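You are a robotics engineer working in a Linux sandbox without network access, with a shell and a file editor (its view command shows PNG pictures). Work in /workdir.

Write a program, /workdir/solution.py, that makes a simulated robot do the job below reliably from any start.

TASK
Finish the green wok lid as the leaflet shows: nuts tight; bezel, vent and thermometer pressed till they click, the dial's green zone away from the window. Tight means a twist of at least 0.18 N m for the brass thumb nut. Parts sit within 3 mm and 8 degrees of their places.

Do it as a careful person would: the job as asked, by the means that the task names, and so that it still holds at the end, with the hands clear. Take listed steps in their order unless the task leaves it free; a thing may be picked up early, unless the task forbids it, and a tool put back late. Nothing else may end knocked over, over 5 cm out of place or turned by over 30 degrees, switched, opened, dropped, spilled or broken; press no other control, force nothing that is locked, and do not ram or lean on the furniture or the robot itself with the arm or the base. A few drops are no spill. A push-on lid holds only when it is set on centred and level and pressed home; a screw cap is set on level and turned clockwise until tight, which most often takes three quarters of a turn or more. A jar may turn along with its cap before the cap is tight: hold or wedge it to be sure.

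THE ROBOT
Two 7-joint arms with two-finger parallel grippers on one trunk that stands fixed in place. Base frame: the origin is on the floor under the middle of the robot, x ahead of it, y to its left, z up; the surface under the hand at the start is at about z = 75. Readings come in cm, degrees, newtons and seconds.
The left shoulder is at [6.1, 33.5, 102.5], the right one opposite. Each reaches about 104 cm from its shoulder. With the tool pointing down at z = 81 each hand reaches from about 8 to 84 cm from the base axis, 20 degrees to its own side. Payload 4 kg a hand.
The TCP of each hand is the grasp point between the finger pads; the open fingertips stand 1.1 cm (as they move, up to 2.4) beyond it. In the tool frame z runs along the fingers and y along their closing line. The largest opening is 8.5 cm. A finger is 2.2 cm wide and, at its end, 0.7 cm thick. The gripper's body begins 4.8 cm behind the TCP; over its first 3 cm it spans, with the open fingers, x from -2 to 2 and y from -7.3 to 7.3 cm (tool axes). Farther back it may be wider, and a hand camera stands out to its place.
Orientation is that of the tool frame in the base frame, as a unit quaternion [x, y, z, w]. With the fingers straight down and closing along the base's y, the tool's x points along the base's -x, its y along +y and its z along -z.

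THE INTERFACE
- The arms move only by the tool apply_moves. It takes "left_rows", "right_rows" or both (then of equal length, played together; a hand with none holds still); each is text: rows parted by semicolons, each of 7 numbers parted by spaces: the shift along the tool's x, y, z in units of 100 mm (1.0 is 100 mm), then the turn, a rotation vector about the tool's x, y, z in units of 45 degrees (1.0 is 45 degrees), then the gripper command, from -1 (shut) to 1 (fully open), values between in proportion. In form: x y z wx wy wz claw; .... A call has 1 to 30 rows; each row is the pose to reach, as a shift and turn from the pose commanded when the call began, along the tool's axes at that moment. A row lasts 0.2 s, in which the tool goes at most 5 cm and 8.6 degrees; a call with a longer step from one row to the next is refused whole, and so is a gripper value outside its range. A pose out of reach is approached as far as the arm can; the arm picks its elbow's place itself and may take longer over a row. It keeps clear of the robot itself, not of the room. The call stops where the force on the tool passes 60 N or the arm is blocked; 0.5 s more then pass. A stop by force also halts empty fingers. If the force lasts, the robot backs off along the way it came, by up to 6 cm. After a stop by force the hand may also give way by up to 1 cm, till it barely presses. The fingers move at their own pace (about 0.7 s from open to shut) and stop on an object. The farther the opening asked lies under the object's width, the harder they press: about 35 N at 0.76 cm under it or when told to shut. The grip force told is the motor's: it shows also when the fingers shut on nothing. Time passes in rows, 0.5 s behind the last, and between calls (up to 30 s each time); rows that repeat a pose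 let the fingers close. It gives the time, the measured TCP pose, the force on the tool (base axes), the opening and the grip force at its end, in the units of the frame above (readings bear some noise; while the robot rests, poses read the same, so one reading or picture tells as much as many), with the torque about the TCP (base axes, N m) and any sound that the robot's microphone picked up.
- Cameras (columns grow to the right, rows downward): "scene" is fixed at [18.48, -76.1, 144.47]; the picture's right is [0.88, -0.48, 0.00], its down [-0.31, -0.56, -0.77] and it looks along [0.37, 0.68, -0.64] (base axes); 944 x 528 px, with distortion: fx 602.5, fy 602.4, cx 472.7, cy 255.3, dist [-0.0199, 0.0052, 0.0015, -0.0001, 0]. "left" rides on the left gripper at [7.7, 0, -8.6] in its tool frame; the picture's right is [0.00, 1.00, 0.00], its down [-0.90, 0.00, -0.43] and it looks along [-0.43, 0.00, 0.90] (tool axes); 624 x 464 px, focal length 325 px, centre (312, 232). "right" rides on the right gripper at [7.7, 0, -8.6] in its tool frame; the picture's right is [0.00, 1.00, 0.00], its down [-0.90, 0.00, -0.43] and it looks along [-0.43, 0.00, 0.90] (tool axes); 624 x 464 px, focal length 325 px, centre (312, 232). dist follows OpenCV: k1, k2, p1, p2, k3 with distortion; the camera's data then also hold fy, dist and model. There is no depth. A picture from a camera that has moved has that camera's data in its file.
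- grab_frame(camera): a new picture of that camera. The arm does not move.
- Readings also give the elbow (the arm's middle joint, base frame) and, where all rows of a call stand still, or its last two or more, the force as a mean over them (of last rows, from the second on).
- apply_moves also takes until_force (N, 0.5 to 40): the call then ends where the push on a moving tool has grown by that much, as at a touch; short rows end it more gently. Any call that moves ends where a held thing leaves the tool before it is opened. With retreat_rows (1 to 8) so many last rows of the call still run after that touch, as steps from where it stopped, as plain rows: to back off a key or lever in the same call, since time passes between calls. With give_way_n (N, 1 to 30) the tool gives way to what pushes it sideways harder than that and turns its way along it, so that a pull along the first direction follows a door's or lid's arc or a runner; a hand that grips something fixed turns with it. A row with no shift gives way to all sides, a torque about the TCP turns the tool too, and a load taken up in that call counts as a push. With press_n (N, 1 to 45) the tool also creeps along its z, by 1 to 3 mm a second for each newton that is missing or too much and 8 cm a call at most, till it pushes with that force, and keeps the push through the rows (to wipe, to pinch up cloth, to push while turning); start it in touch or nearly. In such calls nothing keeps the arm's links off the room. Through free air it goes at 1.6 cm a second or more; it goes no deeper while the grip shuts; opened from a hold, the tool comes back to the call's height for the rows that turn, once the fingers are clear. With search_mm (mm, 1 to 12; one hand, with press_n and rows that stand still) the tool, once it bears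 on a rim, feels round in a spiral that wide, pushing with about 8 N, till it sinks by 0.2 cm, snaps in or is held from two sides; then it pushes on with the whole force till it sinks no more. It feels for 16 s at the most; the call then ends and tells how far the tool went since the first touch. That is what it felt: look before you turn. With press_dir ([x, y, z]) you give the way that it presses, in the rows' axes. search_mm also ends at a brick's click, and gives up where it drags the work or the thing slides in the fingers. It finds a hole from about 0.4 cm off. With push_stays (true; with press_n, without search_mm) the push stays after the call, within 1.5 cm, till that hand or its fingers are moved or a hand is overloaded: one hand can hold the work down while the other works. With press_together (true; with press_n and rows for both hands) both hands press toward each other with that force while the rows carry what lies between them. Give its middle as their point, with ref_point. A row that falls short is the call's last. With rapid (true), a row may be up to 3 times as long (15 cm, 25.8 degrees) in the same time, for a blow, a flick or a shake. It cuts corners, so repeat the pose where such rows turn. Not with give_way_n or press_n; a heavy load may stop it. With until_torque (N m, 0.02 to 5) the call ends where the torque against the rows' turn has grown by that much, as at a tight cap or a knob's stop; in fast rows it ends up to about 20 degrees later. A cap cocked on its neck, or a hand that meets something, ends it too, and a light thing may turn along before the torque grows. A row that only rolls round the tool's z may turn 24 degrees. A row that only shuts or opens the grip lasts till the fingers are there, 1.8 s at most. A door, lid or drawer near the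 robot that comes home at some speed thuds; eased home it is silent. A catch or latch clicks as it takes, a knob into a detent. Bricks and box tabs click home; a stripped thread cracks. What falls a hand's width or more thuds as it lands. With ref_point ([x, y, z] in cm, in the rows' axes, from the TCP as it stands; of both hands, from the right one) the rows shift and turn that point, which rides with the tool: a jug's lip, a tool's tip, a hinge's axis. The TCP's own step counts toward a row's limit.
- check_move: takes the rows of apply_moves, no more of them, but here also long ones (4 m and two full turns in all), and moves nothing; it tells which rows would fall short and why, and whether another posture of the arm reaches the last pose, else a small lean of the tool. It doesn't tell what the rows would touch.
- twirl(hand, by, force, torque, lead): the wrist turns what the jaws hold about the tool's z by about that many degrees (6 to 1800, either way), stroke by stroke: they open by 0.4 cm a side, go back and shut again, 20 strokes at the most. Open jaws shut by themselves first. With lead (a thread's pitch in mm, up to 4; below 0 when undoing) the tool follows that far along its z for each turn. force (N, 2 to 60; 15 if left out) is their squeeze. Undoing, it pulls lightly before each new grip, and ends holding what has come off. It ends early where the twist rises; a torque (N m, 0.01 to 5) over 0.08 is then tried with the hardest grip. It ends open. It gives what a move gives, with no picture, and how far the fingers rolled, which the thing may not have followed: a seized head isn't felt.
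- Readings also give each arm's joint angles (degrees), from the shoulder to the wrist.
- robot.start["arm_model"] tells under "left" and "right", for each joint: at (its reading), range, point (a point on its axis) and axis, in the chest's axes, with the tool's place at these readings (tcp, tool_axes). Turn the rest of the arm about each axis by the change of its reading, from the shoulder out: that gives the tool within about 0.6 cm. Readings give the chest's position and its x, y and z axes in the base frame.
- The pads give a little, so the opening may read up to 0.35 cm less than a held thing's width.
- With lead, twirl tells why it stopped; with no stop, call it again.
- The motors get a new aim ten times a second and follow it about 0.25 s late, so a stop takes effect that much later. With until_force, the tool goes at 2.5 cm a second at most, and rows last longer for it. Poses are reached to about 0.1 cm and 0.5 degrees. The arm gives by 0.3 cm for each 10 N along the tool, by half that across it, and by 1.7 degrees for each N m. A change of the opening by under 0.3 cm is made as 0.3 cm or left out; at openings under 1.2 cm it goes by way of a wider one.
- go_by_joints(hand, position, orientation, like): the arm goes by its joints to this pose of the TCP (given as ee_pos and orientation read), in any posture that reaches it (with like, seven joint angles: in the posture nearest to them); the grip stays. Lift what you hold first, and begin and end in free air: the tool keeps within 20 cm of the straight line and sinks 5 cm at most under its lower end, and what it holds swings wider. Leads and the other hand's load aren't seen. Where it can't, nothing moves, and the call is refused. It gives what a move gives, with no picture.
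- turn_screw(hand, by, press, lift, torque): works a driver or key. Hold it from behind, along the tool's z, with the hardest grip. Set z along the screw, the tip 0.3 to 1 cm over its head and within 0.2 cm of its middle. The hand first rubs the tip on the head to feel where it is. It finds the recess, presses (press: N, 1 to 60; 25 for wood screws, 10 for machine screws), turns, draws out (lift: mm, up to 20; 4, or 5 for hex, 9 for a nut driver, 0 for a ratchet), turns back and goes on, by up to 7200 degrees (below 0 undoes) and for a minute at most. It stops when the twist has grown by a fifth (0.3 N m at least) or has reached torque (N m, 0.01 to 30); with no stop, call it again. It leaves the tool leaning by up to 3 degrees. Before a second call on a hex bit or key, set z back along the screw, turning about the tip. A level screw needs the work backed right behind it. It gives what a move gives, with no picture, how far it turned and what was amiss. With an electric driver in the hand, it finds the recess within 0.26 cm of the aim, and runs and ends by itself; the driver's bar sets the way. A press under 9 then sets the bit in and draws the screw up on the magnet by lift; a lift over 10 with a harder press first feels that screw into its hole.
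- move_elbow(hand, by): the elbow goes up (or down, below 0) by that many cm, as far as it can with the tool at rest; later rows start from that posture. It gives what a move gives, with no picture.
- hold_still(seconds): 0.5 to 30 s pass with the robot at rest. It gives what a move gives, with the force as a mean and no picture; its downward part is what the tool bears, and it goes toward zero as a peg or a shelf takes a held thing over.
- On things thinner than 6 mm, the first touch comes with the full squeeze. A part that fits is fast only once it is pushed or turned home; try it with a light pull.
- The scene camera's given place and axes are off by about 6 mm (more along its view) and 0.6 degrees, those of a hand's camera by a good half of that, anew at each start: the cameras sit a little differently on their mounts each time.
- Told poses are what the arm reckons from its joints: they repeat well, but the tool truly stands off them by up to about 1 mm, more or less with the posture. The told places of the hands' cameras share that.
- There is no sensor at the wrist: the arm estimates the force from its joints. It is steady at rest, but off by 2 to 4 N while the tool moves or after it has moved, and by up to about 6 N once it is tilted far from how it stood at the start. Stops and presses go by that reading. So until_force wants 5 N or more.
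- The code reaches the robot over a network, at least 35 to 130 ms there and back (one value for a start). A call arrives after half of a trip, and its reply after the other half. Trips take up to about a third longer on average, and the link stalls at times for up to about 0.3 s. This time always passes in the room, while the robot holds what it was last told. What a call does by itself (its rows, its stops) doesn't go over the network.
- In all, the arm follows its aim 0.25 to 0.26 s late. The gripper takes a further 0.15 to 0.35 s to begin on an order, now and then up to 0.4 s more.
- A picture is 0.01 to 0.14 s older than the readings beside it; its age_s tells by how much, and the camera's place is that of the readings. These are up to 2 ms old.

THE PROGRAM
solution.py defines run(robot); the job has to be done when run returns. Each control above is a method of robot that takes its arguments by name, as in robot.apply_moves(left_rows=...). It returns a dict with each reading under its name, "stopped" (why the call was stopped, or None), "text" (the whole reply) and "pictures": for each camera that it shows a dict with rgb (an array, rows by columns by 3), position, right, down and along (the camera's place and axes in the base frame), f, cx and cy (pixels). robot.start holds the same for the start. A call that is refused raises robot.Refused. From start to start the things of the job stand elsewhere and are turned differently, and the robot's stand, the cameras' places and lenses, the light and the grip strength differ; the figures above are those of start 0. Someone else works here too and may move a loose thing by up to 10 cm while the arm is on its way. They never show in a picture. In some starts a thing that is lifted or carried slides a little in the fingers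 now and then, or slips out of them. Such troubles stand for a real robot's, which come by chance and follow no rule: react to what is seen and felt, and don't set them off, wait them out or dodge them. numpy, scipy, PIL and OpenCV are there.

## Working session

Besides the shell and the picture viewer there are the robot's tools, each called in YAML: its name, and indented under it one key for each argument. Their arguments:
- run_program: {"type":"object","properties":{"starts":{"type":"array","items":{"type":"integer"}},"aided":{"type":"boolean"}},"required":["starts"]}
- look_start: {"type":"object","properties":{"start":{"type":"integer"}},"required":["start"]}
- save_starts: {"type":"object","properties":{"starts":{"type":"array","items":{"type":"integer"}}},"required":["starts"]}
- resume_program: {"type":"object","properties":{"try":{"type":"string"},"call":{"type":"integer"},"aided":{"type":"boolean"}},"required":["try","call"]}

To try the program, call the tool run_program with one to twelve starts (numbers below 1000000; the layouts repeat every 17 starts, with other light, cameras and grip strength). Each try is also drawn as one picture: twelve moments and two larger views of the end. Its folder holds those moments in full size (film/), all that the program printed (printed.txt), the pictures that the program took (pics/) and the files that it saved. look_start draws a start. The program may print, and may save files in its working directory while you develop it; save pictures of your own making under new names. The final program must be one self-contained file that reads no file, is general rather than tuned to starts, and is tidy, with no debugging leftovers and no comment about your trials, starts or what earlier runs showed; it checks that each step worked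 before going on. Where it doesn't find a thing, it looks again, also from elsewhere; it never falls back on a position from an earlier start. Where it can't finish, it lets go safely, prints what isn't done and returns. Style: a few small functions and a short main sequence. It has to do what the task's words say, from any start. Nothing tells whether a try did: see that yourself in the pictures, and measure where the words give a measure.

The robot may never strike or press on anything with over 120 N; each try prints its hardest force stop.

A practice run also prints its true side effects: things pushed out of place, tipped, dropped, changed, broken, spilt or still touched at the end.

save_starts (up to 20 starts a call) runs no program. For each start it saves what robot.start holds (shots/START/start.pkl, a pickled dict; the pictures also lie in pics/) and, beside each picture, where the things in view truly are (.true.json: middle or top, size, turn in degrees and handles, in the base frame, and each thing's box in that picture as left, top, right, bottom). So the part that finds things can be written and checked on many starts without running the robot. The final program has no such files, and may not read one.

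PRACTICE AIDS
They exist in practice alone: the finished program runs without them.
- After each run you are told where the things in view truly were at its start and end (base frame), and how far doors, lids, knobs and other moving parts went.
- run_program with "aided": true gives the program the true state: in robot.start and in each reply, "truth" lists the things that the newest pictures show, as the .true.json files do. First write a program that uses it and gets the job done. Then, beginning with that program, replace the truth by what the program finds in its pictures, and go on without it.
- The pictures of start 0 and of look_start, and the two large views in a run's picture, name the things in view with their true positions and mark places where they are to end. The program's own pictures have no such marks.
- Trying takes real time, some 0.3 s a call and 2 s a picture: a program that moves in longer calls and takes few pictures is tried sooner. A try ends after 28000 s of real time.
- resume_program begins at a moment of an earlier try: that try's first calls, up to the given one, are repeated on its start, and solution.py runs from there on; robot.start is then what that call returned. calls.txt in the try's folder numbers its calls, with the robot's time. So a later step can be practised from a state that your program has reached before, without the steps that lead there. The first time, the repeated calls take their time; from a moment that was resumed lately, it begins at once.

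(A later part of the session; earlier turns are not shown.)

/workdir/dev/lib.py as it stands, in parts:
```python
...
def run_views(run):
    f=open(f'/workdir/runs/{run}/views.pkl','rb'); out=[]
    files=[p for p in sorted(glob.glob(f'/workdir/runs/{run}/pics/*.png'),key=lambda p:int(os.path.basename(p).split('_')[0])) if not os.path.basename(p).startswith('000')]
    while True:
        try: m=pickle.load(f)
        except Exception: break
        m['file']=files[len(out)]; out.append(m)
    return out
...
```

run_program:
  starts: [51,52,53,56,58,59,61,62,63,64,65,66]
  aided: true

```text
start 51: the program ran to its end; ended at 1027 s after 325 calls; force stops 0; side effects: none; picture: runs/016_start51/film.png
truly, at the start (base frame, cm): green wok lid middle [67.8, -6.0, 80.5], turned -88.0 degrees; orange window seal middle [57.8, 23.8, 77.0], turned -87.0 degrees; window pane middle [65.9, 23.3, 77.0], turned -90.0 degrees; heat shield middle [75.8, -31.5, 76.3], turned -90.0 degrees; beech lid bar middle [62.8, -36.2, 75.8], turned 125.0 degrees; white heat washer middle [52.8, -27.4, 75.4], turned 1.0 degrees; black lid post middle [42.7, -25.4, 76.4], turned 10.0 degrees; white heat washer middle [49.8, -3.5, 75.4], turned -142.0 degrees; black lid post middle [47.7, -43.6, 76.4], turned 78.0 degrees; window bezel middle [63.9, 33.5, 75.6], turned 136.0 degrees; black vent grommet middle [86.7, 28.9, 75.7], turned 127.0 degrees; red steam valve middle [60.6, 7.8, 76.0], turned 119.0 degrees; lid thermometer middle [45.1, 8.2, 76.8], turned -43.0 degrees; brass thumb nut middle [53.6, -39.9, 75.7], turned 85.0 degrees; brass thumb nut middle [70.3, -24.7, 75.7], turned 132.0 degrees; eye nut middle [56.3, 44.4, 77.0], turned -90.0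 degrees
truly, at the end (base frame, cm): green wok lid middle [66.9, -5.9, 80.5], turned -89.0 degrees; window pane middle [61.4, -6.1, 80.2], turned -118.0 degrees; heat shield middle [66.9, -5.9, 80.4], turned -89.0 degrees; beech lid bar middle [66.8, -5.8, 84.2], turned 91.0 degrees; white heat washer middle [67.0, -11.1, 79.9], turned 11.0 degrees; black lid post middle [66.9, -0.7, 82.0], turned 37.0 degrees; black lid post middle [67.0, -11.0, 82.0], turned 109.0 degrees; window bezel middle [61.3, -5.9, 80.2], turned 97.0 degrees; black vent grommet middle [72.6, -1.8, 79.7], turned 108.0 degrees; red steam valve middle [72.6, -1.8, 80.6], turned -64.0 degrees; lid thermometer middle [72.5, -9.4, 79.0], turned -89.0 degrees; brass thumb nut middle [67.0, -11.1, 85.6], turned 81.0 degrees; brass thumb nut middle [66.8, -0.7, 85.6], turned 126.0 degrees; black grip end middle [63.3, 51.2, 76.5], turned -90.0 degrees; beech grip end middle [63.3, 58.0, 76.5], turned -90.0 degrees; green grip end middle [63.3, 44.4, 76.5], turned -90.0 degrees
post: the post is not where it was
The lid is finished.

start 52: the program ran to its end; ended at 984 s after 309 calls; force stops 0; side effects: none; picture: runs/016_start52/film.png
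truly, at the start (base frame, cm): green wok lid middle [60.4, -10.0, 80.5], turned -89.0 degrees; orange window seal middle [53.4, 17.9, 77.0], turned -91.0 degrees; window pane middle [60.2, 18.4, 77.0], turned -96.0 degrees; heat shield middle [70.8, -36.5, 76.3], turned -90.0 degrees; beech lid bar middle [61.7, -33.9, 75.8], turned -81.0 degrees; white heat washer middle [86.3, -39.9, 75.4], turned 138.0 degrees; black lid post middle [46.1, -42.8, 76.4], turned -68.0 degrees; white heat washer middle [41.4, -24.1, 75.4], turned 15.0 degrees; black lid post middle [55.1, -42.7, 76.4], turned -56.0 degrees; window bezel middle [85.2, 13.5, 75.6], turned -19.0 degrees; black vent grommet middle [51.8, 11.4, 76.5], turned -84.0 degrees; red steam valve middle [66.9, 14.8, 76.8], turned 87.0 degrees; lid thermometer middle [41.9, 24.3, 76.8], turned -144.0 degrees; brass thumb nut middle [51.1, -31.0, 75.7], turned 172.0 degrees; brass thumb nut middle [71.9, -47.9, 75.7], turned 104.0 degrees; eye nut middle [51.3, 39.4, 77.0], turned -90.0 degrees
truly, at the end (base frame, cm): green wok lid middle [60.0, -9.7, 80.5], turned -91.0 degrees; window pane middle [54.3, -9.6, 80.2], turned -108.0 degrees; heat shield middle [60.0, -9.7, 80.4], turned -91.0 degrees; beech lid bar middle [60.0, -9.6, 84.2], turned -92.0 degrees; black lid post middle [59.9, -14.8, 82.0], turned -40.0 degrees; black lid post middle [60.1, -4.5, 82.0], turned -17.0 degrees; window bezel middle [54.4, -9.5, 80.2], turned -69.0 degrees; black vent grommet middle [65.9, -5.8, 79.7], turned -100.0 degrees; red steam valve middle [65.9, -5.8, 80.6], turned 96.0 degrees; lid thermometer middle [65.5, -13.4, 79.0], turned -91.0 degrees; brass thumb nut middle [59.9, -14.9, 85.6], turned 160.0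 degrees; brass thumb nut middle [60.1, -4.5, 85.6], turned 117.0 degrees; eye nut middle [51.3, 53.0, 77.0], turned -90.0 degrees; eye nut middle [51.3, 46.2, 77.0], turned -90.0 degrees; beech grip end middle [58.3, 53.0, 76.5], turned -90.0 degrees; eye nut middle [51.3, 39.4, 77.0], turned -90.0 degrees
washer: the washer has left the fingers
The lid is finished.

start 53: the program ran to its end; ended at 547 s after 204 calls; force stops 0; side effects: none; picture: runs/016_start53/film.png
truly, at the start (base frame, cm): green wok lid middle [67.2, 2.7, 80.5], turned -85.0 degrees; orange window seal middle [58.1, 33.3, 77.0], turned -90.0 degrees; window pane middle [65.8, 33.6, 77.0], turned -94.0 degrees; heat shield middle [75.8, -21.5, 76.3], turned -90.0 degrees; beech lid bar middle [64.7, -17.3, 75.8], turned -1.0 degrees; white heat washer middle [61.7, -31.0, 75.4], turned -173.0 degrees; black lid post middle [51.9, -34.5, 76.4], turned 35.0 degrees; white heat washer middle [74.8, -36.9, 75.4], turned 40.0 degrees; black lid post middle [59.4, -37.7, 76.4], turned -51.0 degrees; window bezel middle [77.2, 23.9, 76.2], turned 93.0 degrees; black vent grommet middle [47.4, 1.3, 75.7], turned -5.0 degrees; red steam valve middle [59.8, 42.6, 76.0], turned 88.0 degrees; lid thermometer middle [62.4, 26.9, 77.6], turned -167.0 degrees; brass thumb nut middle [81.7, -29.3, 75.7], turned 92.0 degrees; brass thumb nut middle [42.6, -23.8, 75.7], turned 68.0 degrees; eye nut middle [56.3, 54.4, 77.0], turned -90.0 degrees
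truly, at the end (base frame, cm): green wok lid middle [67.2, 2.7, 80.5], turned -85.0 degrees; window pane middle [61.6, 2.1, 80.2], turned -100.0 degrees; heat shield middle [75.8, -21.5, 76.3], turned -90.0 degrees; beech lid bar middle [64.7, -17.3, 75.8], turned -1.0 degrees; white heat washer middle [61.7, -31.0, 75.4], turned -173.0 degrees; black lid post middle [51.9, -34.5, 76.4], turned 35.0 degrees; white heat washer middle [74.8, -36.9, 75.4], turned 40.0 degrees; black lid post middle [59.4, -37.7, 76.4], turned -51.0 degrees; window bezel middle [61.6, 2.2, 80.2], turned 75.0 degrees; black vent grommet middle [47.4, 1.3, 75.7], turned -5.0 degrees; red steam valve middle [59.8, 42.6, 76.0], turned 88.0 degrees; lid thermometer middle [56.3, 27.3, 77.6], turned -22.0 degrees; brass thumb nut middle [81.7, -29.3, 75.7], turned 92.0 degrees; brass thumb nut middle [42.6, -23.8, 75.7], turned 68.0 degrees; eye nut middle [56.3, 54.4, 77.0], turned -90.0 degrees; eye nut middle [56.3, 68.0, 77.0], turned -90.0 degrees
thermometer: the thermometer has left the fingers
thermometer: the thermometer has been turned
thermometer: the thermometer has been turned
thermometer: the thermometer has been turned
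thermometer: the thermometer has been turned
thermometer: the thermometer has been turned
Not done: thermometer, grommet, valve, washer, washer, shield, post, post, bar, nut, nut

start 56: the program ran to its end; ended at 1014 s after 310 calls; force stops 0; side effects: none; picture: runs/016_start56/film.png
truly, at the start (base frame, cm): green wok lid middle [65.9, 7.3, 80.5], turned -92.0 degrees; orange window seal middle [58.1, 38.3, 77.0], turned -90.0 degrees; window pane middle [65.9, 38.3, 77.0], turned -90.0 degrees; heat shield middle [75.8, -16.5, 76.3], turned -90.0 degrees; beech lid bar middle [64.8, -17.9, 75.8], turned -90.0 degrees; white heat washer middle [49.7, -15.8, 75.4], turned 165.0 degrees; black lid post middle [48.0, 16.5, 76.4], turned -155.0 degrees; white heat washer middle [54.9, -20.0, 75.4], turned 71.0 degrees; black lid post middle [47.0, -4.6, 76.4], turned -10.0 degrees; window bezel middle [88.8, 40.2, 75.6], turned 168.0 degrees; black vent grommet middle [46.9, 24.1, 75.7], turned -114.0 degrees; red steam valve middle [51.0, 41.7, 76.0], turned -82.0 degrees; lid thermometer middle [75.3, 33.4, 77.6], turned 177.0 degrees; brass thumb nut middle [38.6, -25.2, 75.7], turned -132.0 degrees; brass thumb nut middle [62.8, -32.1, 75.7], turned -178.0 degrees; eye nut middle [56.3, 59.4, 77.0], turned -90.0 degrees
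truly, at the end (base frame, cm): green wok lid middle [65.7, 6.0, 80.5], turned -94.0 degrees; window pane middle [60.2, 6.3, 80.2], turned -124.0 degrees; heat shield middle [65.7, 6.0, 80.4], turned -94.0 degrees; beech lid bar middle [65.7, 6.1, 84.2], turned -95.0 degrees; black lid post middle [66.1, 11.2, 82.0], turned -160.0 degrees; black lid post middle [65.4, 0.9, 82.0], turned 6.0 degrees; window bezel middle [60.1, 6.4, 80.2], turned 173.0 degrees; black vent grommet middle [71.8, 9.6, 79.7], turned -121.0 degrees; red steam valve middle [71.8, 9.6, 80.6], turned -116.0 degrees; lid thermometer middle [71.1, 2.1, 78.9], turned -94.0 degrees; brass thumb nut middle [66.1, 11.2, 85.6], turned -131.0 degrees; brass thumb nut middle [65.4, 0.8, 85.6], turned 179.0 degrees; eye nut middle [56.3, 59.4, 77.0], turned -90.0 degrees; eye nut middle [56.3, 66.2, 77.0], turned -90.0 degrees; green grip end middle [63.3, 59.4, 76.5], turned -90.0 degrees; eye nut middle [56.3, 73.0, 77.0], turned -90.0 degrees
nut: twirl was refused: the controller broke the call off; the robot may have moved
The lid is finished.

start 58: the program ran to its end; ended at 975 s after 286 calls; force stops 0; side effects: none; picture: runs/016_start58/film.png
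truly, at the start (base frame, cm): green wok lid middle [49.2, 0.8, 80.5], turned 92.0 degrees; orange window seal middle [58.1, 33.3, 77.0], turned -90.0 degrees; window pane middle [65.2, 33.1, 77.0], turned -96.0 degrees; heat shield middle [75.3, -21.5, 76.3], turned -91.0 degrees; beech lid bar middle [68.1, -19.6, 75.8], turned -93.0 degrees; white heat washer middle [54.9, -23.9, 75.4], turned -50.0 degrees; black lid post middle [58.6, -34.4, 76.4], turned 71.0 degrees; white heat washer middle [82.6, -26.4, 75.4], turned 77.0 degrees; black lid post middle [76.0, 3.0, 76.4], turned -25.0 degrees; window bezel middle [77.7, 29.7, 76.2], turned 145.0 degrees; black vent grommet middle [61.8, 41.1, 75.7], turned 67.0 degrees; red steam valve middle [77.2, 19.8, 76.0], turned 32.0 degrees; lid thermometer middle [68.7, 8.7, 76.8], turned -66.0 degrees; brass thumb nut middle [62.9, -23.4, 75.7], turned 74.0 degrees; brass thumb nut middle [66.5, -1.9, 75.7], turned 78.0 degrees
truly, at the end (base frame, cm): green wok lid middle [48.8, 0.8, 80.5], turned 95.0 degrees; window pane middle [54.4, 1.3, 80.2], turned -102.0 degrees; heat shield middle [48.8, 0.7, 80.4], turned 95.0 degrees; beech lid bar middle [48.8, 0.8, 84.2], turned -86.0 degrees; black lid post middle [49.3, -4.4, 82.0], turned 105.0 degrees; black lid post middle [48.4, 5.9, 82.0], turned -30.0 degrees; window bezel middle [54.4, 1.3, 80.2], turned 92.0 degrees; black vent grommet middle [43.4, -3.8, 79.7], turned 26.0 degrees; red steam valve middle [43.4, -3.8, 80.6], turned -3.0 degrees; lid thermometer middle [42.9, 3.8, 78.9], turned 95.0 degrees; brass thumb nut middle [49.3, -4.4, 85.6], turned 66.0 degrees; brass thumb nut middle [48.3, 5.9, 85.6], turned 64.0 degrees; eye nut middle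 [56.3, 54.4, 77.0], turned -90.0 degrees; eye nut middle [56.3, 61.2, 77.0], turned -90.0 degrees; eye nut middle [56.3, 68.0, 77.0], turned -90.0 degrees; green grip end middle [63.3, 54.4, 76.5], turned -90.0 degrees
The lid is finished.

start 59: the program ran to its end; ended at 662 s after 317 calls; force stops 0; side effects: none; picture: runs/016_start59/film.png
truly, at the start (base frame, cm): green wok lid middle [60.3, -11.0, 80.5], turned -90.0 degrees; orange window seal middle [53.8, 18.1, 77.0], turned -96.0 degrees; window pane middle [60.9, 17.9, 77.0], turned -85.0 degrees; heat shield middle [70.8, -36.5, 76.3], turned -90.0 degrees; beech lid bar middle [59.2, -50.5, 75.8], turned 16.0 degrees; white heat washer middle [58.8, -37.6, 75.4], turned -40.0 degrees; black lid post middle [65.0, -36.3, 76.4], turned 94.0 degrees; white heat washer middle [75.6, -30.0, 75.4], turned 166.0 degrees; black lid post middle [36.5, -37.1, 76.4], turned 157.0 degrees; window bezel middle [65.7, 30.1, 75.6], turned -94.0 degrees; black vent grommet middle [66.8, 17.9, 76.5], turned 108.0 degrees; red steam valve middle [52.8, 5.7, 76.0], turned -26.0 degrees; lid thermometer middle [85.0, 15.3, 76.8], turned -128.0 degrees; brass thumb nut middle [37.8, -14.2, 75.7], turned 40.0 degrees; brass thumb nut middle [46.4, -40.4, 75.7], turned -45.0 degrees; eye nut middle [51.3, 39.4, 77.0], turned -90.0 degrees
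truly, at the end (base frame, cm): green wok lid middle [59.9, -11.1, 80.5], turned -90.0 degrees; heat shield middle [62.4, -10.5, 80.4], turned -95.0 degrees; beech lid bar middle [59.2, -50.5, 75.8], turned 16.0 degrees; white heat washer middle [59.8, -5.8, 79.9], turned -6.0 degrees; black lid post middle [65.0, -36.3, 76.4], turned 94.0 degrees; black lid post middle [36.5, -37.1, 76.4], turned 157.0 degrees; red steam valve middle [65.7, -7.1, 80.6], turned -47.0 degrees; brass thumb nut middle [37.8, -14.2, 75.7], turned 40.0 degrees; brass thumb nut middle [46.4, -40.4, 75.7], turned -45.0 degrees; eye nut middle [51.3, 53.0, 77.0], turned -90.0 degrees; eye nut middle [51.3, 46.2, 77.0], turned -90.0 degrees; beech grip end middle [58.3, 53.0, 76.5], turned -90.0 degrees; eye nut middle [51.3, 39.4, 77.0], turned -90.0 degrees; black grip end middle [58.3, 46.2, 76.5], turned -90.0 degrees; green grip end middle [58.3, 39.4, 76.5], turned -90.0 degrees; black long grip middle [65.8, 53.0, 78.1], turned -90.0 degrees
shield: the shield has left the fingers
shield: the fingers did not get the shield
shield: the fingers did not get the shield
shield: the shield is not to be seen
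shield: the fingers did not get the shield
shield: the fingers did not get the shield
Not done: shield, post, post, bar, nut, nut

start 61: the program ran to its end; ended at 1091 s after 336 calls; force stops 0; side effects: none; picture: runs/016_start61/film.png
truly, at the start (base frame, cm): green wok lid middle [60.8, -12.0, 80.5], turned 180.0 degrees; orange window seal middle [53.4, 17.8, 77.0], turned -81.0 degrees; window pane middle [61.6, 17.9, 77.0], turned -100.0 degrees; heat shield middle [70.8, -36.5, 76.3], turned -90.0 degrees; beech lid bar middle [60.5, -45.0, 75.8], turned 113.0 degrees; white heat washer middle [45.9, -34.2, 75.4], turned -69.0 degrees; black lid post middle [41.8, -40.7, 76.4], turned -42.0 degrees; white heat washer middle [30.9, -26.5, 75.4], turned -2.0 degrees; black lid post middle [53.6, -30.9, 76.4], turned -72.0 degrees; window bezel middle [72.3, 10.5, 76.3], turned 66.0 degrees; black vent grommet middle [42.9, 1.7, 75.7], turned -157.0 degrees; red steam valve middle [46.0, 19.4, 76.0], turned 106.0 degrees; lid thermometer middle [80.2, 24.7, 76.8], turned -128.0 degrees; brass thumb nut middle [41.8, -23.9, 75.7], turned -163.0 degrees; brass thumb nut middle [40.8, -47.5, 75.7], turned -73.0 degrees; eye nut middle [51.3, 39.4, 77.0], turned -90.0 degrees
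truly, at the end (base frame, cm): green wok lid middle [60.8, -11.7, 80.5], turned 178.0 degrees; heat shield middle [60.8, -11.7, 80.4], turned -2.0 degrees; beech lid bar middle [60.9, -11.7, 84.2], turned 177.0 degrees; black lid post middle [55.7, -11.5, 82.0], turned -3.0 degrees; black lid post middle [66.1, -11.9, 82.0], turned -54.0 degrees; window bezel middle [61.1, -6.1, 80.2], turned 35.0 degrees; black vent grommet middle [64.6, -17.7, 79.7], turned 175.0 degrees; red steam valve middle [64.6, -17.7, 80.6], turned 64.0 degrees; lid thermometer middle [57.0, -17.1, 78.9], turned 179.0 degrees; brass thumb nut middle [55.6, -11.5, 85.6], turned 170.0 degrees; brass thumb nut middle [66.0, -11.9, 85.6], turned -72.0 degrees; eye nut middle [51.3, 53.0, 77.0], turned -90.0 degrees; eye nut middle [51.3, 46.2, 77.0], turned -90.0 degrees; beech grip end middle [58.3, 53.0, 76.5], turned -90.0 degrees; eye nut middle [51.3, 39.4, 77.0], turned -90.0 degrees; black grip end middle [58.3, 46.2, 76.5], turned -90.0 degrees
nut: twirl was refused: the controller broke the call off; the robot may have moved
The lid is finished.

start 62: the program ran to its end; ended at 1160 s after 378 calls; force stops 0; side effects: none; picture: runs/016_start62/film.png
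truly, at the start (base frame, cm): green wok lid middle [62.5, -7.5, 80.5], turned -89.0 degrees; orange window seal middle [53.1, 23.3, 77.0], turned -90.0 degrees; window pane middle [60.9, 23.3, 77.0], turned -90.0 degrees; heat shield middle [70.8, -31.5, 76.3], turned -90.0 degrees; beech lid bar middle [61.8, -43.0, 75.8], turned 54.0 degrees; white heat washer middle [48.4, -34.4, 75.4], turned -97.0 degrees; black lid post middle [58.7, -26.1, 76.4], turned -44.0 degrees; white heat washer middle [30.4, -22.6, 75.4], turned 35.0 degrees; black lid post middle [58.3, -32.6, 76.4], turned 112.0 degrees; window bezel middle [81.3, 17.5, 75.6], turned -11.0 degrees; black vent grommet middle [80.7, 29.8, 75.7], turned 92.0 degrees; red steam valve middle [52.7, 11.5, 76.0], turned -70.0 degrees; lid thermometer middle [40.4, 14.7, 76.8], turned -69.0 degrees; brass thumb nut middle [37.2, -6.5, 75.7], turned 32.0 degrees; brass thumb nut middle [39.2, -14.7, 75.7], turned 44.0 degrees
truly, at the end (base frame, cm): green wok lid middle [62.3, -7.7, 80.5], turned -88.0 degrees; window pane middle [56.7, -7.8, 80.2], turned -108.0 degrees; heat shield middle [62.3, -7.7, 80.4], turned -88.0 degrees; beech lid bar middle [62.3, -7.6, 84.2], turned 91.0 degrees; black lid post middle [62.2, -2.5, 82.0], turned -22.0 degrees; black lid post middle [62.4, -12.8, 82.0], turned 129.0 degrees; window bezel middle [56.7, -7.9, 80.2], turned -39.0 degrees; black vent grommet middle [67.9, -3.5, 79.7], turned 66.0 degrees; red steam valve middle [67.9, -3.5, 80.6], turned -88.0 degrees; lid thermometer middle [68.0, -11.1, 78.9], turned -86.0 degrees; brass thumb nut middle [62.5, -12.9, 85.6], turned 104.0 degrees; brass thumb nut middle [62.1, -2.5, 85.6], turned 37.0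 degrees; eye nut middle [51.3, 51.2, 77.0], turned -90.0 degrees; eye nut middle [51.3, 58.0, 77.0], turned -90.0 degrees; eye nut middle [51.3, 44.4, 77.0], turned -90.0 degrees; black grip end middle [58.3, 51.2, 76.5], turned -90.0 degrees
nut: the nut has left the fingers
nut: the nut has left the fingers
The lid is finished.

start 63: the program ran to its end; ended at 1214 s after 386 calls; force stops 0; side effects: none; picture: runs/016_start63/film.png
truly, at the start (base frame, cm): green wok lid middle [64.2, 5.0, 80.5], turned -2.0 degrees; orange window seal middle [58.1, 33.3, 77.0], turned -90.0 degrees; window pane middle [65.8, 33.4, 77.0], turned -85.0 degrees; heat shield middle [75.8, -21.5, 76.3], turned -90.0 degrees; beech lid bar middle [65.5, -18.0, 75.8], turned -99.0 degrees; white heat washer middle [57.1, -25.8, 75.4], turned -80.0 degrees; black lid post middle [53.6, -37.5, 76.4], turned 125.0 degrees; white heat washer middle [86.4, -18.1, 75.4], turned 159.0 degrees; black lid post middle [51.3, -31.6, 76.4], turned -86.0 degrees; window bezel middle [52.6, 43.4, 75.6], turned 17.0 degrees; black vent grommet middle [50.2, 28.6, 75.7], turned 104.0 degrees; red steam valve middle [68.1, 42.2, 76.0], turned 98.0 degrees; lid thermometer middle [62.2, 26.2, 77.6], turned 144.0 degrees; brass thumb nut middle [57.6, -14.8, 75.7], turned 165.0 degrees; brass thumb nut middle [73.5, -34.4, 75.7], turned -170.0 degrees
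truly, at the end (base frame, cm): green wok lid middle [64.5, 5.9, 80.5], turned -10.0 degrees; window pane middle [63.4, 0.5, 80.2], turned -125.0 degrees; heat shield middle [64.5, 5.9, 80.4], turned -10.0 degrees; beech lid bar middle [64.4, 5.9, 84.2], turned 169.0 degrees; black lid post middle [69.5, 5.0, 82.0], turned -123.0 degrees; black lid post middle [59.4, 6.8, 82.0], turned -56.0 degrees; window bezel middle [63.5, 0.4, 80.2], turned -35.0 degrees; black vent grommet middle [61.5, 12.3, 79.7], turned 74.0 degrees; red steam valve middle [61.5, 12.3, 80.6], turned 58.0 degrees; lid thermometer middle [69.0, 10.8, 78.9], turned -10.0 degrees; brass thumb nut middle [59.3, 6.8, 85.6], turned 147.0 degrees; brass thumb nut middle [69.6, 5.0, 85.6], turned -115.0 degrees; eye nut middle [56.3, 54.4, 77.0], turned -90.0 degrees; eye nut middle [56.3, 61.2, 77.0], turned -90.0 degrees; green grip end middle [63.3, 54.4, 76.5], turned -90.0 degrees; black grip end middle [63.3, 61.2, 76.5], turned -90.0 degrees
post: the fingers did not get the post
nut: the nut has left the fingers
nut: the nut is not on its place
The lid is finished.

start 64: the program ran to its end; ended at 1023 s after 320 calls; force stops 0; side effects: none; picture: runs/016_start64/film.png
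truly, at the start (base frame, cm): green wok lid middle [60.3, -6.0, 80.5], turned -90.0 degrees; orange window seal middle [53.1, 23.3, 77.0], turned -90.0 degrees; window pane middle [60.9, 23.3, 77.0], turned -90.0 degrees; heat shield middle [70.8, -31.5, 76.3], turned -90.0 degrees; beech lid bar middle [62.0, -34.9, 75.8], turned -107.0 degrees; white heat washer middle [52.2, -33.3, 75.4], turned -151.0 degrees; black lid post middle [38.8, -4.1, 76.4], turned -93.0 degrees; white heat washer middle [76.7, -24.1, 75.4], turned 136.0 degrees; black lid post middle [54.1, -45.6, 76.4], turned 175.0 degrees; window bezel middle [46.9, 14.7, 76.1], turned -103.0 degrees; black vent grommet middle [58.7, 10.5, 76.1], turned 174.0 degrees; red steam valve middle [58.4, 17.8, 76.8], turned -136.0 degrees; lid thermometer middle [38.2, 14.6, 76.8], turned -64.0 degrees; brass thumb nut middle [41.7, -23.5, 75.7], turned 179.0 degrees; brass thumb nut middle [55.1, -26.5, 75.7], turned -124.0 degrees; eye nut middle [51.3, 44.4, 77.0], turned -90.0 degrees
truly, at the end (base frame, cm): green wok lid middle [60.0, -5.9, 80.5], turned -91.0 degrees; window pane middle [54.4, -5.8, 80.2], turned -111.0 degrees; heat shield middle [60.0, -5.9, 80.4], turned -91.0 degrees; beech lid bar middle [60.0, -5.8, 84.2], turned -91.0 degrees; black lid post middle [60.1, -0.7, 82.0], turned -99.0 degrees; black lid post middle [59.9, -11.0, 82.0], turned -159.0 degrees; window bezel middle [54.4, -5.8, 80.2], turned -135.0 degrees; black vent grommet middle [65.8, -1.9, 79.7], turned 85.0 degrees; red steam valve middle [65.8, -1.9, 80.6], turned -144.0 degrees; lid thermometer middle [65.5, -9.5, 78.9], turned -90.0 degrees; brass thumb nut middle [59.9, -11.1, 85.6], turned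 156.0 degrees; brass thumb nut middle [60.1, -0.7, 85.6], turned -132.0 degrees; eye nut middle [51.3, 51.2, 77.0], turned -90.0 degrees; eye nut middle [51.3, 58.0, 77.0], turned -90.0 degrees; eye nut middle [51.3, 44.4, 77.0], turned -90.0 degrees; black grip end middle [58.3, 51.2, 76.5], turned -90.0 degrees
washer: the washer is not where it was
The lid is finished.

start 65: the program ran to its end; ended at 1014 s after 300 calls; force stops 0; side effects: none; picture: runs/016_start65/film.png
truly, at the start (base frame, cm): green wok lid middle [65.3, -6.0, 80.5], turned -90.0 degrees; orange window seal middle [58.1, 23.3, 77.0], turned -90.0 degrees; window pane middle [65.9, 23.3, 77.0], turned -90.0 degrees; heat shield middle [75.8, -31.5, 76.3], turned -90.0 degrees; beech lid bar middle [64.8, -36.1, 75.8], turned -78.0 degrees; white heat washer middle [52.2, -27.8, 75.4], turned 70.0 degrees; black lid post middle [57.4, -28.2, 76.4], turned -88.0 degrees; white heat washer middle [44.6, -41.7, 75.4], turned 112.0 degrees; black lid post middle [46.9, -12.7, 76.4], turned 74.0 degrees; window bezel middle [73.6, 27.5, 76.3], turned -165.0 degrees; black vent grommet middle [70.6, 12.5, 76.5], turned -92.0 degrees; red steam valve middle [48.2, 2.1, 76.0], turned -55.0 degrees; lid thermometer middle [47.0, 28.9, 76.8], turned -122.0 degrees; brass thumb nut middle [85.0, -38.7, 75.7], turned 75.0 degrees; brass thumb nut middle [54.3, -36.4, 75.7], turned 166.0 degrees; eye nut middle [56.3, 44.4, 77.0], turned -90.0 degrees
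truly, at the end (base frame, cm): green wok lid middle [65.1, -6.0, 80.5], turned -90.0 degrees; heat shield middle [65.1, -6.0, 80.4], turned -90.0 degrees; beech lid bar middle [65.1, -5.9, 84.2], turned -91.0 degrees; black lid post middle [65.1, -11.1, 82.0], turned -78.0 degrees; black lid post middle [65.2, -0.8, 82.0], turned 85.0 degrees; black vent grommet middle [70.9, -2.0, 79.7], turned -154.0 degrees; red steam valve middle [70.9, -2.0, 80.6], turned -75.0 degrees; lid thermometer middle [70.7, -9.6, 78.9], turned -88.0 degrees; brass thumb nut middle [65.1, -11.2, 85.6], turned 32.0 degrees
The lid is finished.

start 66: the program ran to its end; ended at 977 s after 303 calls; force stops 0; side effects: none; picture: runs/016_start66/film.png
truly, at the start (base frame, cm): green wok lid middle [62.6, -3.0, 80.5], turned -87.0 degrees; orange window seal middle [53.1, 28.3, 77.0], turned -90.0 degrees; window pane middle [60.7, 27.8, 77.0], turned -95.0 degrees; heat shield middle [70.8, -26.5, 76.3], turned -90.0 degrees; beech lid bar middle [60.2, -30.5, 75.8], turned -87.0 degrees; white heat washer middle [80.4, -34.8, 75.4], turned -153.0 degrees; black lid post middle [54.5, -25.0, 76.4], turned -88.0 degrees; white heat washer middle [37.6, -18.5, 75.4], turned 109.0 degrees; black lid post middle [45.3, -24.2, 76.4], turned 117.0 degrees; window bezel middle [36.6, 30.4, 75.6], turned -152.0 degrees; black vent grommet middle [39.8, -8.6, 75.7], turned -162.0 degrees; red steam valve middle [40.9, 8.0, 76.0], turned -49.0 degrees; lid thermometer middle [40.4, 17.6, 76.8], turned 160.0 degrees; brass thumb nut middle [63.0, -42.8, 75.7], turned 66.0 degrees; brass thumb nut middle [31.9, -18.2, 75.7], turned 101.0 degrees
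truly, at the end (base frame, cm): green wok lid middle [62.5, -2.6, 80.5], turned -86.0 degrees; eye nut middle [51.3, 56.2, 77.0], turned -90.0 degrees; eye nut middle [51.3, 49.4, 77.0], turned -90.0 degrees; black grip end middle [58.3, 56.2, 76.5], turned -90.0 degrees; green grip end middle [58.3, 49.4, 76.5], turned -90.0 degrees; beech grip end middle [58.3, 63.0, 76.5], turned -90.0 degrees; beech long grip middle [65.8, 56.2, 78.1], turned -90.0 degrees; green long grip middle [65.8, 49.4, 78.1], turned -90.0 degrees; black long grip middle [65.8, 63.0, 78.1], turned -90.0 degrees
nut: the nut has left the fingers
The lid is finished.
```

```bash
cd /workdir; for s in 56 61; do echo == $s; ./lgx 016_start$s "twirl was refused" 7 45 210 | grep -v " look "| grep -v "t=[0-9]* \[.* | $"; done; grep -n -i "twirl" runs/016_start56/calls.txt | tail -12 | cut -c1-250
```

```text
== 56
 #273 t701 right=6 until_force=7 [65.55 2.24 88.15] F [-0. -1. -0.] w2.60/33 | TOUCH
after lower: left 0.60 lateral [-0.01 -0.02]
 #274 t719 right=5 press_n=10 search_mm=3 [65.48 2.23 87.75] F [ 4. -1. 6.] w2.56/33 | the right tool went since the first touch: [-0.09, -0.01, -0.37]
after search: left 0.20 lateral [-0.08 -0.03]
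 #275 t779 twirl hand=right by=720 force=15 torque=0.22 lead=1.0 [65.37 2.12 87.61] F [ 2. 1. -1.] w3.84/0 | fingers rolled: 720.0 strokes: 5
 #276 t839 twirl hand=right by=720 force=15 torque=0.22 lead=1.0 [65.23 2.07 87.43] F [ 1. 0. -1.] w3.77/0 | fingers rolled: 720.0 strokes: 5
SETBACK nut twirl was refused: the controller broke the call off; the robot may have moved
 #279 t908 go_by hand=right like=[-28, 25, 0, 85, 0, 70, 0] [ 44.33 -53.43 98. ] F [2. 1. 0.] w3.77/0 | 
survey lid 0.50 [65.72 6.09 74.99] ax[ 0. -0.] h-93.8 board 0.62 [65.26 34.58 75. ] ax[-0. -0.] h0.1
 nut 1.14 [66.24 11.84 86.33] ax[-0. -0.] h-0.0 x
 nut 0.81 [65.48 1.75 85.99] ax[-0. -0.] h-0.0 
lid met 0.62 [65.74 6.01 75.01] ax[0.06 0.17] h-93.9
in place? met 0.72 colour 0.60 [ 0.02 0.02 -0.03] ax[ 0.27 -0.26] h0.0 5 [0.72 0.19 0.17 0.23 0.16]
lid met 0.62 [65.74 6.01 75.01] ax[0.06 0.16] h-93.9
in place? met 0.72 colour 0.60 [ 0.02 0.02 -0.03] ax[ 0.26 -0.27] h0.0 5 [0.72 0.2 0.16 0.23 0.16]
empty hand right cost 3.3 lean 0
 #304 t978 right=5 until_force=7 [65.32 0.87 87.83] F [ 1. 2. -1.] w3.49/0 | 
 #305 t993 twirl hand=right by=720 force=15 torque=0.22 lead=1.0 [65.34 0.76 87.87] F [ 1. 0. -1.] w3.79/0 | the twist at the wrist rose to the torque asked for fingers rolled: 61.0 strokes: 2 stopped: 
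 #306 t1005 twirl hand=right by=20 force=15 torque=0.28 lead=1.0 [65.33 0.77 87.88] F [ 2. 0. -2.] w3.79/0 | the twist at the wrist rose to the torque asked for fingers rolled: 2.0 strokes: 2 stopped: t
lid met 0.67 [65.75 5.95 75. ] ax[-0.17 0.15] h-93.7
in place? met 0.83 colour 0.71 [-0. -0. 0.] ax[-1.33 0.58] h0.0 5 [0.83 0.82 0.28 0.29 0.26]
DONE nut
== 61
 #300 t782 left=6 until_force=7 [ 55.46 -11.82 88.04] F [ 1. -0. 2.] w2.55/33 | TOUCH
after lower: left 0.66 lateral [-0.02 -0.04]
 #301 t799 left=5 press_n=10 search_mm=3 [ 55.83 -11.67 87.77] F [-6. 7. 9.] w2.45/33 | the left tool went since the first touch: [0.39, 0.15, -0.29]
after search: left 0.39 lateral [0.35 0.11]
 #302 t859 twirl hand=left by=720 force=15 torque=0.22 lead=1.0 [ 55.98 -11.92 87.56] F [ 1. -0. 0.] w3.74/0 | fingers rolled: 720.0 strokes: 6
 #303 t920 twirl hand=left by=720 force=15 torque=0.22 lead=1.0 [ 55.93 -11.74 87.39] F [ 2. 0. -0.] w3.74/0 | fingers rolled: 660.0 strokes: 7
SETBACK nut twirl was refused: the controller broke the call off; the robot may have moved
 #306 t999 go_by hand=left like=[-28, 25, 0, 85, 0, 70, 0] [44.02 53.51 98.02] F [ 2. -0. 0.] w3.74/0 | 
survey lid 0.65 [ 60.87 -11.63 75. ] ax[ 0. -0.01] h177.8 board 0.57 [60.34 14.56 74.99] ax[-0.01 0.01] h0.2
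 nut 1.26 [ 55.59 -11.58 86. ] ax[-0. -0.] h-0.0 sure 
 nut 1.14 [ 66.16 -12.34 86.33] ax[-0. 0.] h0.0 x
lid met 0.55 [ 60.8 -11.58 74.97] ax[-0.06 -0. ] h177.7
in place? met 0.61 colour 0.79 [ 0.02 -0.01 -0.02] ax[-1.7 -0.06] h-0.0 5 [0.61 0.53 0.21 0.21 0.16]
lid met 0.55 [ 60.8 -11.58 74.96] ax[-0.07 -0.01] h177.7
in place? met 0.61 colour 0.79 [ 0.02 -0.01 -0.01] ax[-1.86 0.07] h0.0 5 [0.61 0.54 0.21 0.22 0.17]
empty hand right cost 2.4 lean 0
 #330 t1057 right=5 until_force=7 [ 55.58 -11.36 87.75] F [-0. -3. 1.] w3.46/0 | 
 #331 t1072 twirl hand=right by=720 force=15 torque=0.22 lead=1.0 [ 55.59 -11.39 87.76] F [-1. -1. -1.] w3.81/0 | the twist at the wrist rose to the torque asked for fingers rolled: 72.0 strokes: 3 stop
 #332 t1084 twirl hand=right by=20 force=15 torque=0.28 lead=1.0 [ 55.57 -11.38 87.77] F [-1. -1. -1.] w3.81/0 | the twist at the wrist rose to the torque asked for fingers rolled: 1.0 strokes: 2 stoppe
lid met 0.67 [ 60.8 -11.56 74.94] ax[-0.09 -0.03] h177.8
in place? met 0.71 colour 0.77 [-0. 0.02 0.02] ax[-1.9 -0.22] h-0.0 5 [0.71 0.68 0.32 0.32 0.24]
DONE nut
251:251 524.9 s twirl
252:252 584.2 s twirl
253:253 643.2 s twirl
254:254 658.0 s twirl
255:255 671.2 s twirl
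275:275 778.8 s twirl
276:276 838.7 s twirl
304:304 993.1 s twirl
305:305 1005.4 s twirl
```

```bash
cd /workdir && ./lgx 016_start53 "SETBACK thermometer the thermometer has left" 10 200 190 | grep -v " look "| grep "thermo\|sighted\|SETBACK\|route\|heard"; echo; ./lgx 016_start59 "SETBACK shield the shield has left" 10 200 190 | grep -v " look "| grep "shield\|sighted\|SETBACK\|route\|heard\|until\|place"
```

```text
===== fetch thermometer left cost 3.4 from [62.33 26.77 75.73] ax[-0.01 -0.01] h-167.2 held [-0.51 0. 5.01] ax[ 9.95 -0. ] h70.3 leans 10 10
sighted 1.57 [ 0.03 0.02 -0. ] [62.36 26.79 75.72] ax[-0.01 -0.01] h-167.4
SETBACK thermometer the thermometer has left the fingers
 thermometer 1.57 [56.25 27.27 79.33] ax[-0.01 -0.01] h141.0 sure 
 thermometer 0.90 [ 75.87 -16.39 78.6 ] ax[0.01 0. ] h75.0 x
 thermometer 0.86 [ 75.83 -26.71 78.6 ] ax[ 0.02 -0.01] h-18.0 x
===== fetch thermometer right cost 62.5 from [56.25 27.27 79.33] ax[-0.01 -0.01] h141.0 held [1.56 0. 0.2 ] ax[-43.89 0. ] h-52.5 leans 50 40
sighted 1.73 [ 0.12 0.01 -0.02] [56.36 27.28 79.31] ax[-0.03 0.06] h54.0
SETBACK thermometer the thermometer has been turned
 thermometer 1.53 [56.24 27.24 79.33] ax[-0. -0.01] h-66.0 sure 
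 thermometer 0.87 [ 75.87 -26.74 78.6 ] ax[0. 0.] h3.0 x
 thermometer 0.80 [ 88.52 -44.38 77. ] ax[ 16.62 -54.84] h16.9 x
===== fetch thermometer right cost 62.5 from [56.24 27.24 79.33] ax[-0. -0.01] h-66.0 held [1.56 0. 0.2 ] ax[-43.89 -0. ] h164.7 leans 50 40
sighted 1.73 [ 0.1 0.05 -0.02] [56.34 27.29 79.31] ax[-0.02 0.05] h-12.0
SETBACK thermometer the thermometer has been turned
 thermometer 1.55 [56.26 27.26 79.35] ax[ 0. -0.01] h129.0 sure 
 thermometer 1.00 [ 75.83 -16.36 78.61] ax[ 0. -0.02] h108.0 x
 thermometer 0.87 [ 75.84 -26.7 78.6 ] ax[-0. -0.] h-6.0 x
===== fetch thermometer right cost 62.3 from [56.26 27.26 79.35] ax[ 0. -0.01] h129.0 held [1.56 0. 0.05] ax[-43.89 -0. ] h-29.5 leans 50 40
sighted 1.71 [ 0.11 0.06 -0.02] [56.37 27.32 79.33] ax[-0.02 0.06] h-15.0
SETBACK thermometer the thermometer has been turned
 thermometer 1.59 [56.24 27.24 79.36] ax[-0.01 -0.01] h141.0 sure 
 thermometer 0.89 [ 75.88 -16.36 78.61] ax[0.01 0.01] h66.0 x
 thermometer 0.87 [ 75.83 -26.69 78.6 ] ax[ 0.02 -0.01] h-78.0 x
===== fetch thermometer right cost 62.3 from [56.24 27.24 79.36] ax[-0.01 -0.01] h141.0 held [1.56 0. 0.05] ax[-43.89 0. ] h-52.5 leans 50 40
sighted 1.71 [ 0.11 0.04 -0.02] [56.35 27.28 79.34] ax[-0.02 0.05] h33.0
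SETBACK thermometer the thermometer has been turned
 thermometer 1.58 [56.23 27.23 79.34] ax[ 0.02 -0.01] h-60.0 sure 

held shield met 0.45 best 0 0.00 moved [-0. -0.01 0.09] [-0.38 -0.57 0.03] w 3.41
route seat cost 6.7 drop 0.55 lean 1
held shield met 0.46 best 0 0.00 moved [ 0.01 -0. 0.09] [-0.56 0.93 -0.05] w 3.41
SETBACK shield the shield has left the fingers
 shield 1.22 [ 63.13 -10.76 80.7 ] ax[-0. 0.01] h89.4 sure 
===== fetch shield right cost 7.9 from [ 63.13 -10.76 80.7 ] ax[-0. 0.01] h89.4 held [0. 0. 2.27] ax[-0. -0.] h-0.0 leans 0 0
sighted 1.08 [ 0.06 0.2 -0.02] [ 63.18 -10.56 80.68] ax[-0. -0.] h89.5
 #198 t380 right=7 until_force=7 [ 63.23 -10.56 82.88] F [1. 1. 0.] w4.40/0 | 
SETBACK shield the fingers did not get the shield
 shield 1.35 [ 62.78 -10.47 80.71] ax[-0.01 0. ] h84.2 sure 
===== fetch shield right cost 8.1 from [ 62.78 -10.47 80.71] ax[-0.01 0. ] h84.2 held [0. 0. 2.17] ax[-9.91 4.99] h-0.0 leans 11 11
sighted 1.15 [ 0.01 0.11 -0.01] [ 62.79 -10.36 80.7 ] ax[-0.01 0. ] h84.7
 #222 t435 right=7 until_force=7 [62.68 -9.99 82.85] F [ 0. -1. -1.] w4.40/0 | 
SETBACK shield the fingers did not get the shield
in place? met 0.16 colour -0.09 [ 0.01 -0. 0.6 ] ax[-10.8 1.79] h0.6 189 [0.13 0.12 0.11 0.1 0.09 0.08 0.1 0.11]
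SETBACK shield the shield is not to be seen
 shield 1.24 [ 62.8 -10.58 81.5 ] ax[-0. -0.01] h84.5 sure 
 shield 0.85 [89.65 55.69 75. ] ax[-0. -0.] h0.6 x
===== fetch shield right cost 5.9 from [ 62.8 -10.58 81.5 ] ax[-0. -0.01] h84.5 held [0.59 0. 2.13] ax[9.95 0. ] h-0.0 leans 10 10
sighted 0.94 [-0.23 0.06 -0. ] [ 62.57 -10.52 81.5 ] ax[-0. -0.01] h83.7
 #268 t544 right=7 until_force=7 [ 62.46 -11.44 83.55] F [ 2. -1. 0.] w4.44/0 | 
SETBACK shield the fingers did not get the shield
 shield 1.21 [ 62.61 -10.45 80.84] ax[25.81 5.88] h85.6 sure 
===== fetch shield right cost 13.0 from [ 62.61 -10.45 80.84] ax[25.81 5.88] h85.6 held [0. 0. 1.87] ax[ 0. 12.89] h-0.0 leans 16 13
sighted 1.00 [ 0.04 -0.06 -0.1 ] [ 62.66 -10.51 80.74] ax[26.02 5.46] h85.5
 #292 t599 right=7 until_force=7 [ 63.14 -10.24 82.5 ] F [2. 0. 1.] w4.40/0 | 
SETBACK shield the fingers did not get the shield
```

```bash
cd /workdir && grep -A1 -h "#27[678] " runs/016_start56/log.txt | cut -c1-330; grep -h "#30[45] " runs/016_start61/log.txt | cut -c1-330; sed -n 275,279p runs/016_start56/calls.txt; ./lgx 016_start59 "SETBACK shield the shield has left" 10 0 200;  ./lgx 016_start59 "did not get the shield" 7 0 200; ./lgx 016_start59 "did not get the shield" 7 0 200 4;  python3 - <<'E'
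exec(open('dev/lib.py').read())
M=run_views('016_start59'); last=None
for i,m in enumerate(M):
    x=[(t['centre'],t['yaw'],t['tilt'],t['size']) for t in m['truth'] if 'shield' in t['name']]
    if x and x!=last and m['call']>165: print(i,m['call'],x); last=x
E
```

```text
  #276 t839 twirl hand=right by=720 force=15 torque=0.22 lead=1.0 [65.23  2.07 87.43] F [ 1.  0. -1.] Tz -0.04 w3.77/0 q [ 33  63  10  33 -10  84 -91] |  fingers rolled: 720.0 strokes: 5
SETBACK nut twirl was refused: the controller broke the call off; the robot may have moved
  #278 t906 apply right_rows=19 [ 57.71 -56.89  97.31] F [ 1.  1. -1.] Tz 0.10 w3.77/0 q [-24  38   2  65  -2  76  12] |  right joints allow a turn about the tool's z of: [210.0, -190.0]
  #279 t908 go_by hand=right like=[-28, 25, 0, 85, 0, 70, 0] [ 44.33 -53.43  98.  ] F [2. 1. 0.] Tz 0.08 w3.77/0 q [-32  21  -5  94   2  66  -2] |  
  #305 t993 apply left_rows=18 [ 21.6  -11.33  91.87] F [2. 1. 0.] Tz 0.08 w3.74/0 q [ 77  28   8  94  -3  57 -59] |  left joints allow a turn about the tool's z of: [290.0, -140.0]
275 778.8 s twirl
276 838.7 s twirl
277 905.6 s apply_moves
278 907.6 s go_by_joints
279 909.6 s apply_moves
 #170 t321 right=1 [ 70.8 -36.55 78.36] F [-0. -2. 0.] w3.41/32 | 
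 #171 t322 right=3 [ 70.8 -36.64 82.31] F [ 0. 0. -2.] w3.41/7 | 
 #172 look right v50
held shield met 0.45 best 0 0.00 moved [-0. -0.01 0.09] [-0.38 -0.57 0.03] w 3.41
route seat cost 6.7 drop 0.55 lean 1
 #173 t326 right=13 [ 63.21 -11.12 91.57] F [ 1. -0. -2.] w3.41/32 | 
 #174 look right v51
held shield met 0.46 best 0 0.00 moved [ 0.01 -0. 0.09] [-0.56 0.93 -0.05] w 3.41
lid met 0.61 [ 60.35 -11.17 75.01] ax[-0.12 0.06] h-90.1
 #175 t328 right=5 [ 60.42 -11.29 89.81] F [ 2. -0. -1.] w2.53/0 | stopped in row 5 (right hand): the held thing left the tool; the commanded pose is now the measured one stopped in row 5 (ri
SETBACK shield the shield has left the fingers
 #195 look right v60
sighted 1.08 [ 0.06 0.2 -0.02] [ 63.18 -10.56 80.68] ax[-0. -0.] h89.5
 #196 t377 right=4 [ 63.2 -10.63 84.95] F [ 2. 1. -1.] w4.40/0 | 
 #197 t378 right=3 [ 63.16 -10.51 85.02] F [ 3. 0. -1.] w4.40/0 | 
 #198 t380 right=7 until_force=7 [ 63.23 -10.56 82.88] F [1. 1. 0.] w4.40/0 | 
 #199 t381 right=1 [ 63.28 -10.56 82.93] F [3. 0. 0.] w2.60/0 | 
 #200 t383 right=1 [ 63.18 -10.51 82.93] F [ 2. 1. -0.] w4.40/0 | 
SETBACK shield the fingers did not get the shield
 #289 t596 right=16 [ 63.09 -10.2 87.06] F [ 0. -1. -1.] w4.40/0 | 
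 #290 look right v97
sighted 1.00 [ 0.04 -0.06 -0.1 ] [ 62.66 -10.51 80.74] ax[26.02 5.46] h85.5
 #291 t597 right=4 [ 63.18 -10.28 84.64] F [ 2. 1. -2.] w4.40/0 | 
 #292 t599 right=7 until_force=7 [ 63.14 -10.24 82.5 ] F [2. 0. 1.] w4.40/0 | 
 #293 t600 right=1 [ 63.25 -10.29 82.53] F [4. 1. 1.] w2.60/2 | 
 #294 t602 right=1 [ 63.18 -10.25 82.48] F [1. 0. 1.] w4.44/0 | 
SETBACK shield the fingers did not get the shield
49 167 [([70.8, -36.5, 76.3], -90.0, 0, [14.0, 3.4, 0.3])]
50 172 [([70.8, -36.5, 80.3], -90.0, 0, [14.0, 3.4, 0.3])]
51 174 [([63.2, -11.0, 89.3], -90.0, 1, [14.0, 3.4, 0.3])]
52 178 [([63.2, -10.5, 80.4], -91.0, 167, [14.0, 3.4, 0.3])]
61 203 [([62.8, -10.4, 80.4], -95.0, 170, [14.0, 3.4, 0.3])]
70 227 [([62.7, -10.4, 80.4], -95.0, 170, [14.0, 3.4, 0.3])]
98 297 [([62.4, -10.5, 80.4], -95.0, 170, [14.0, 3.4, 0.3])]
```

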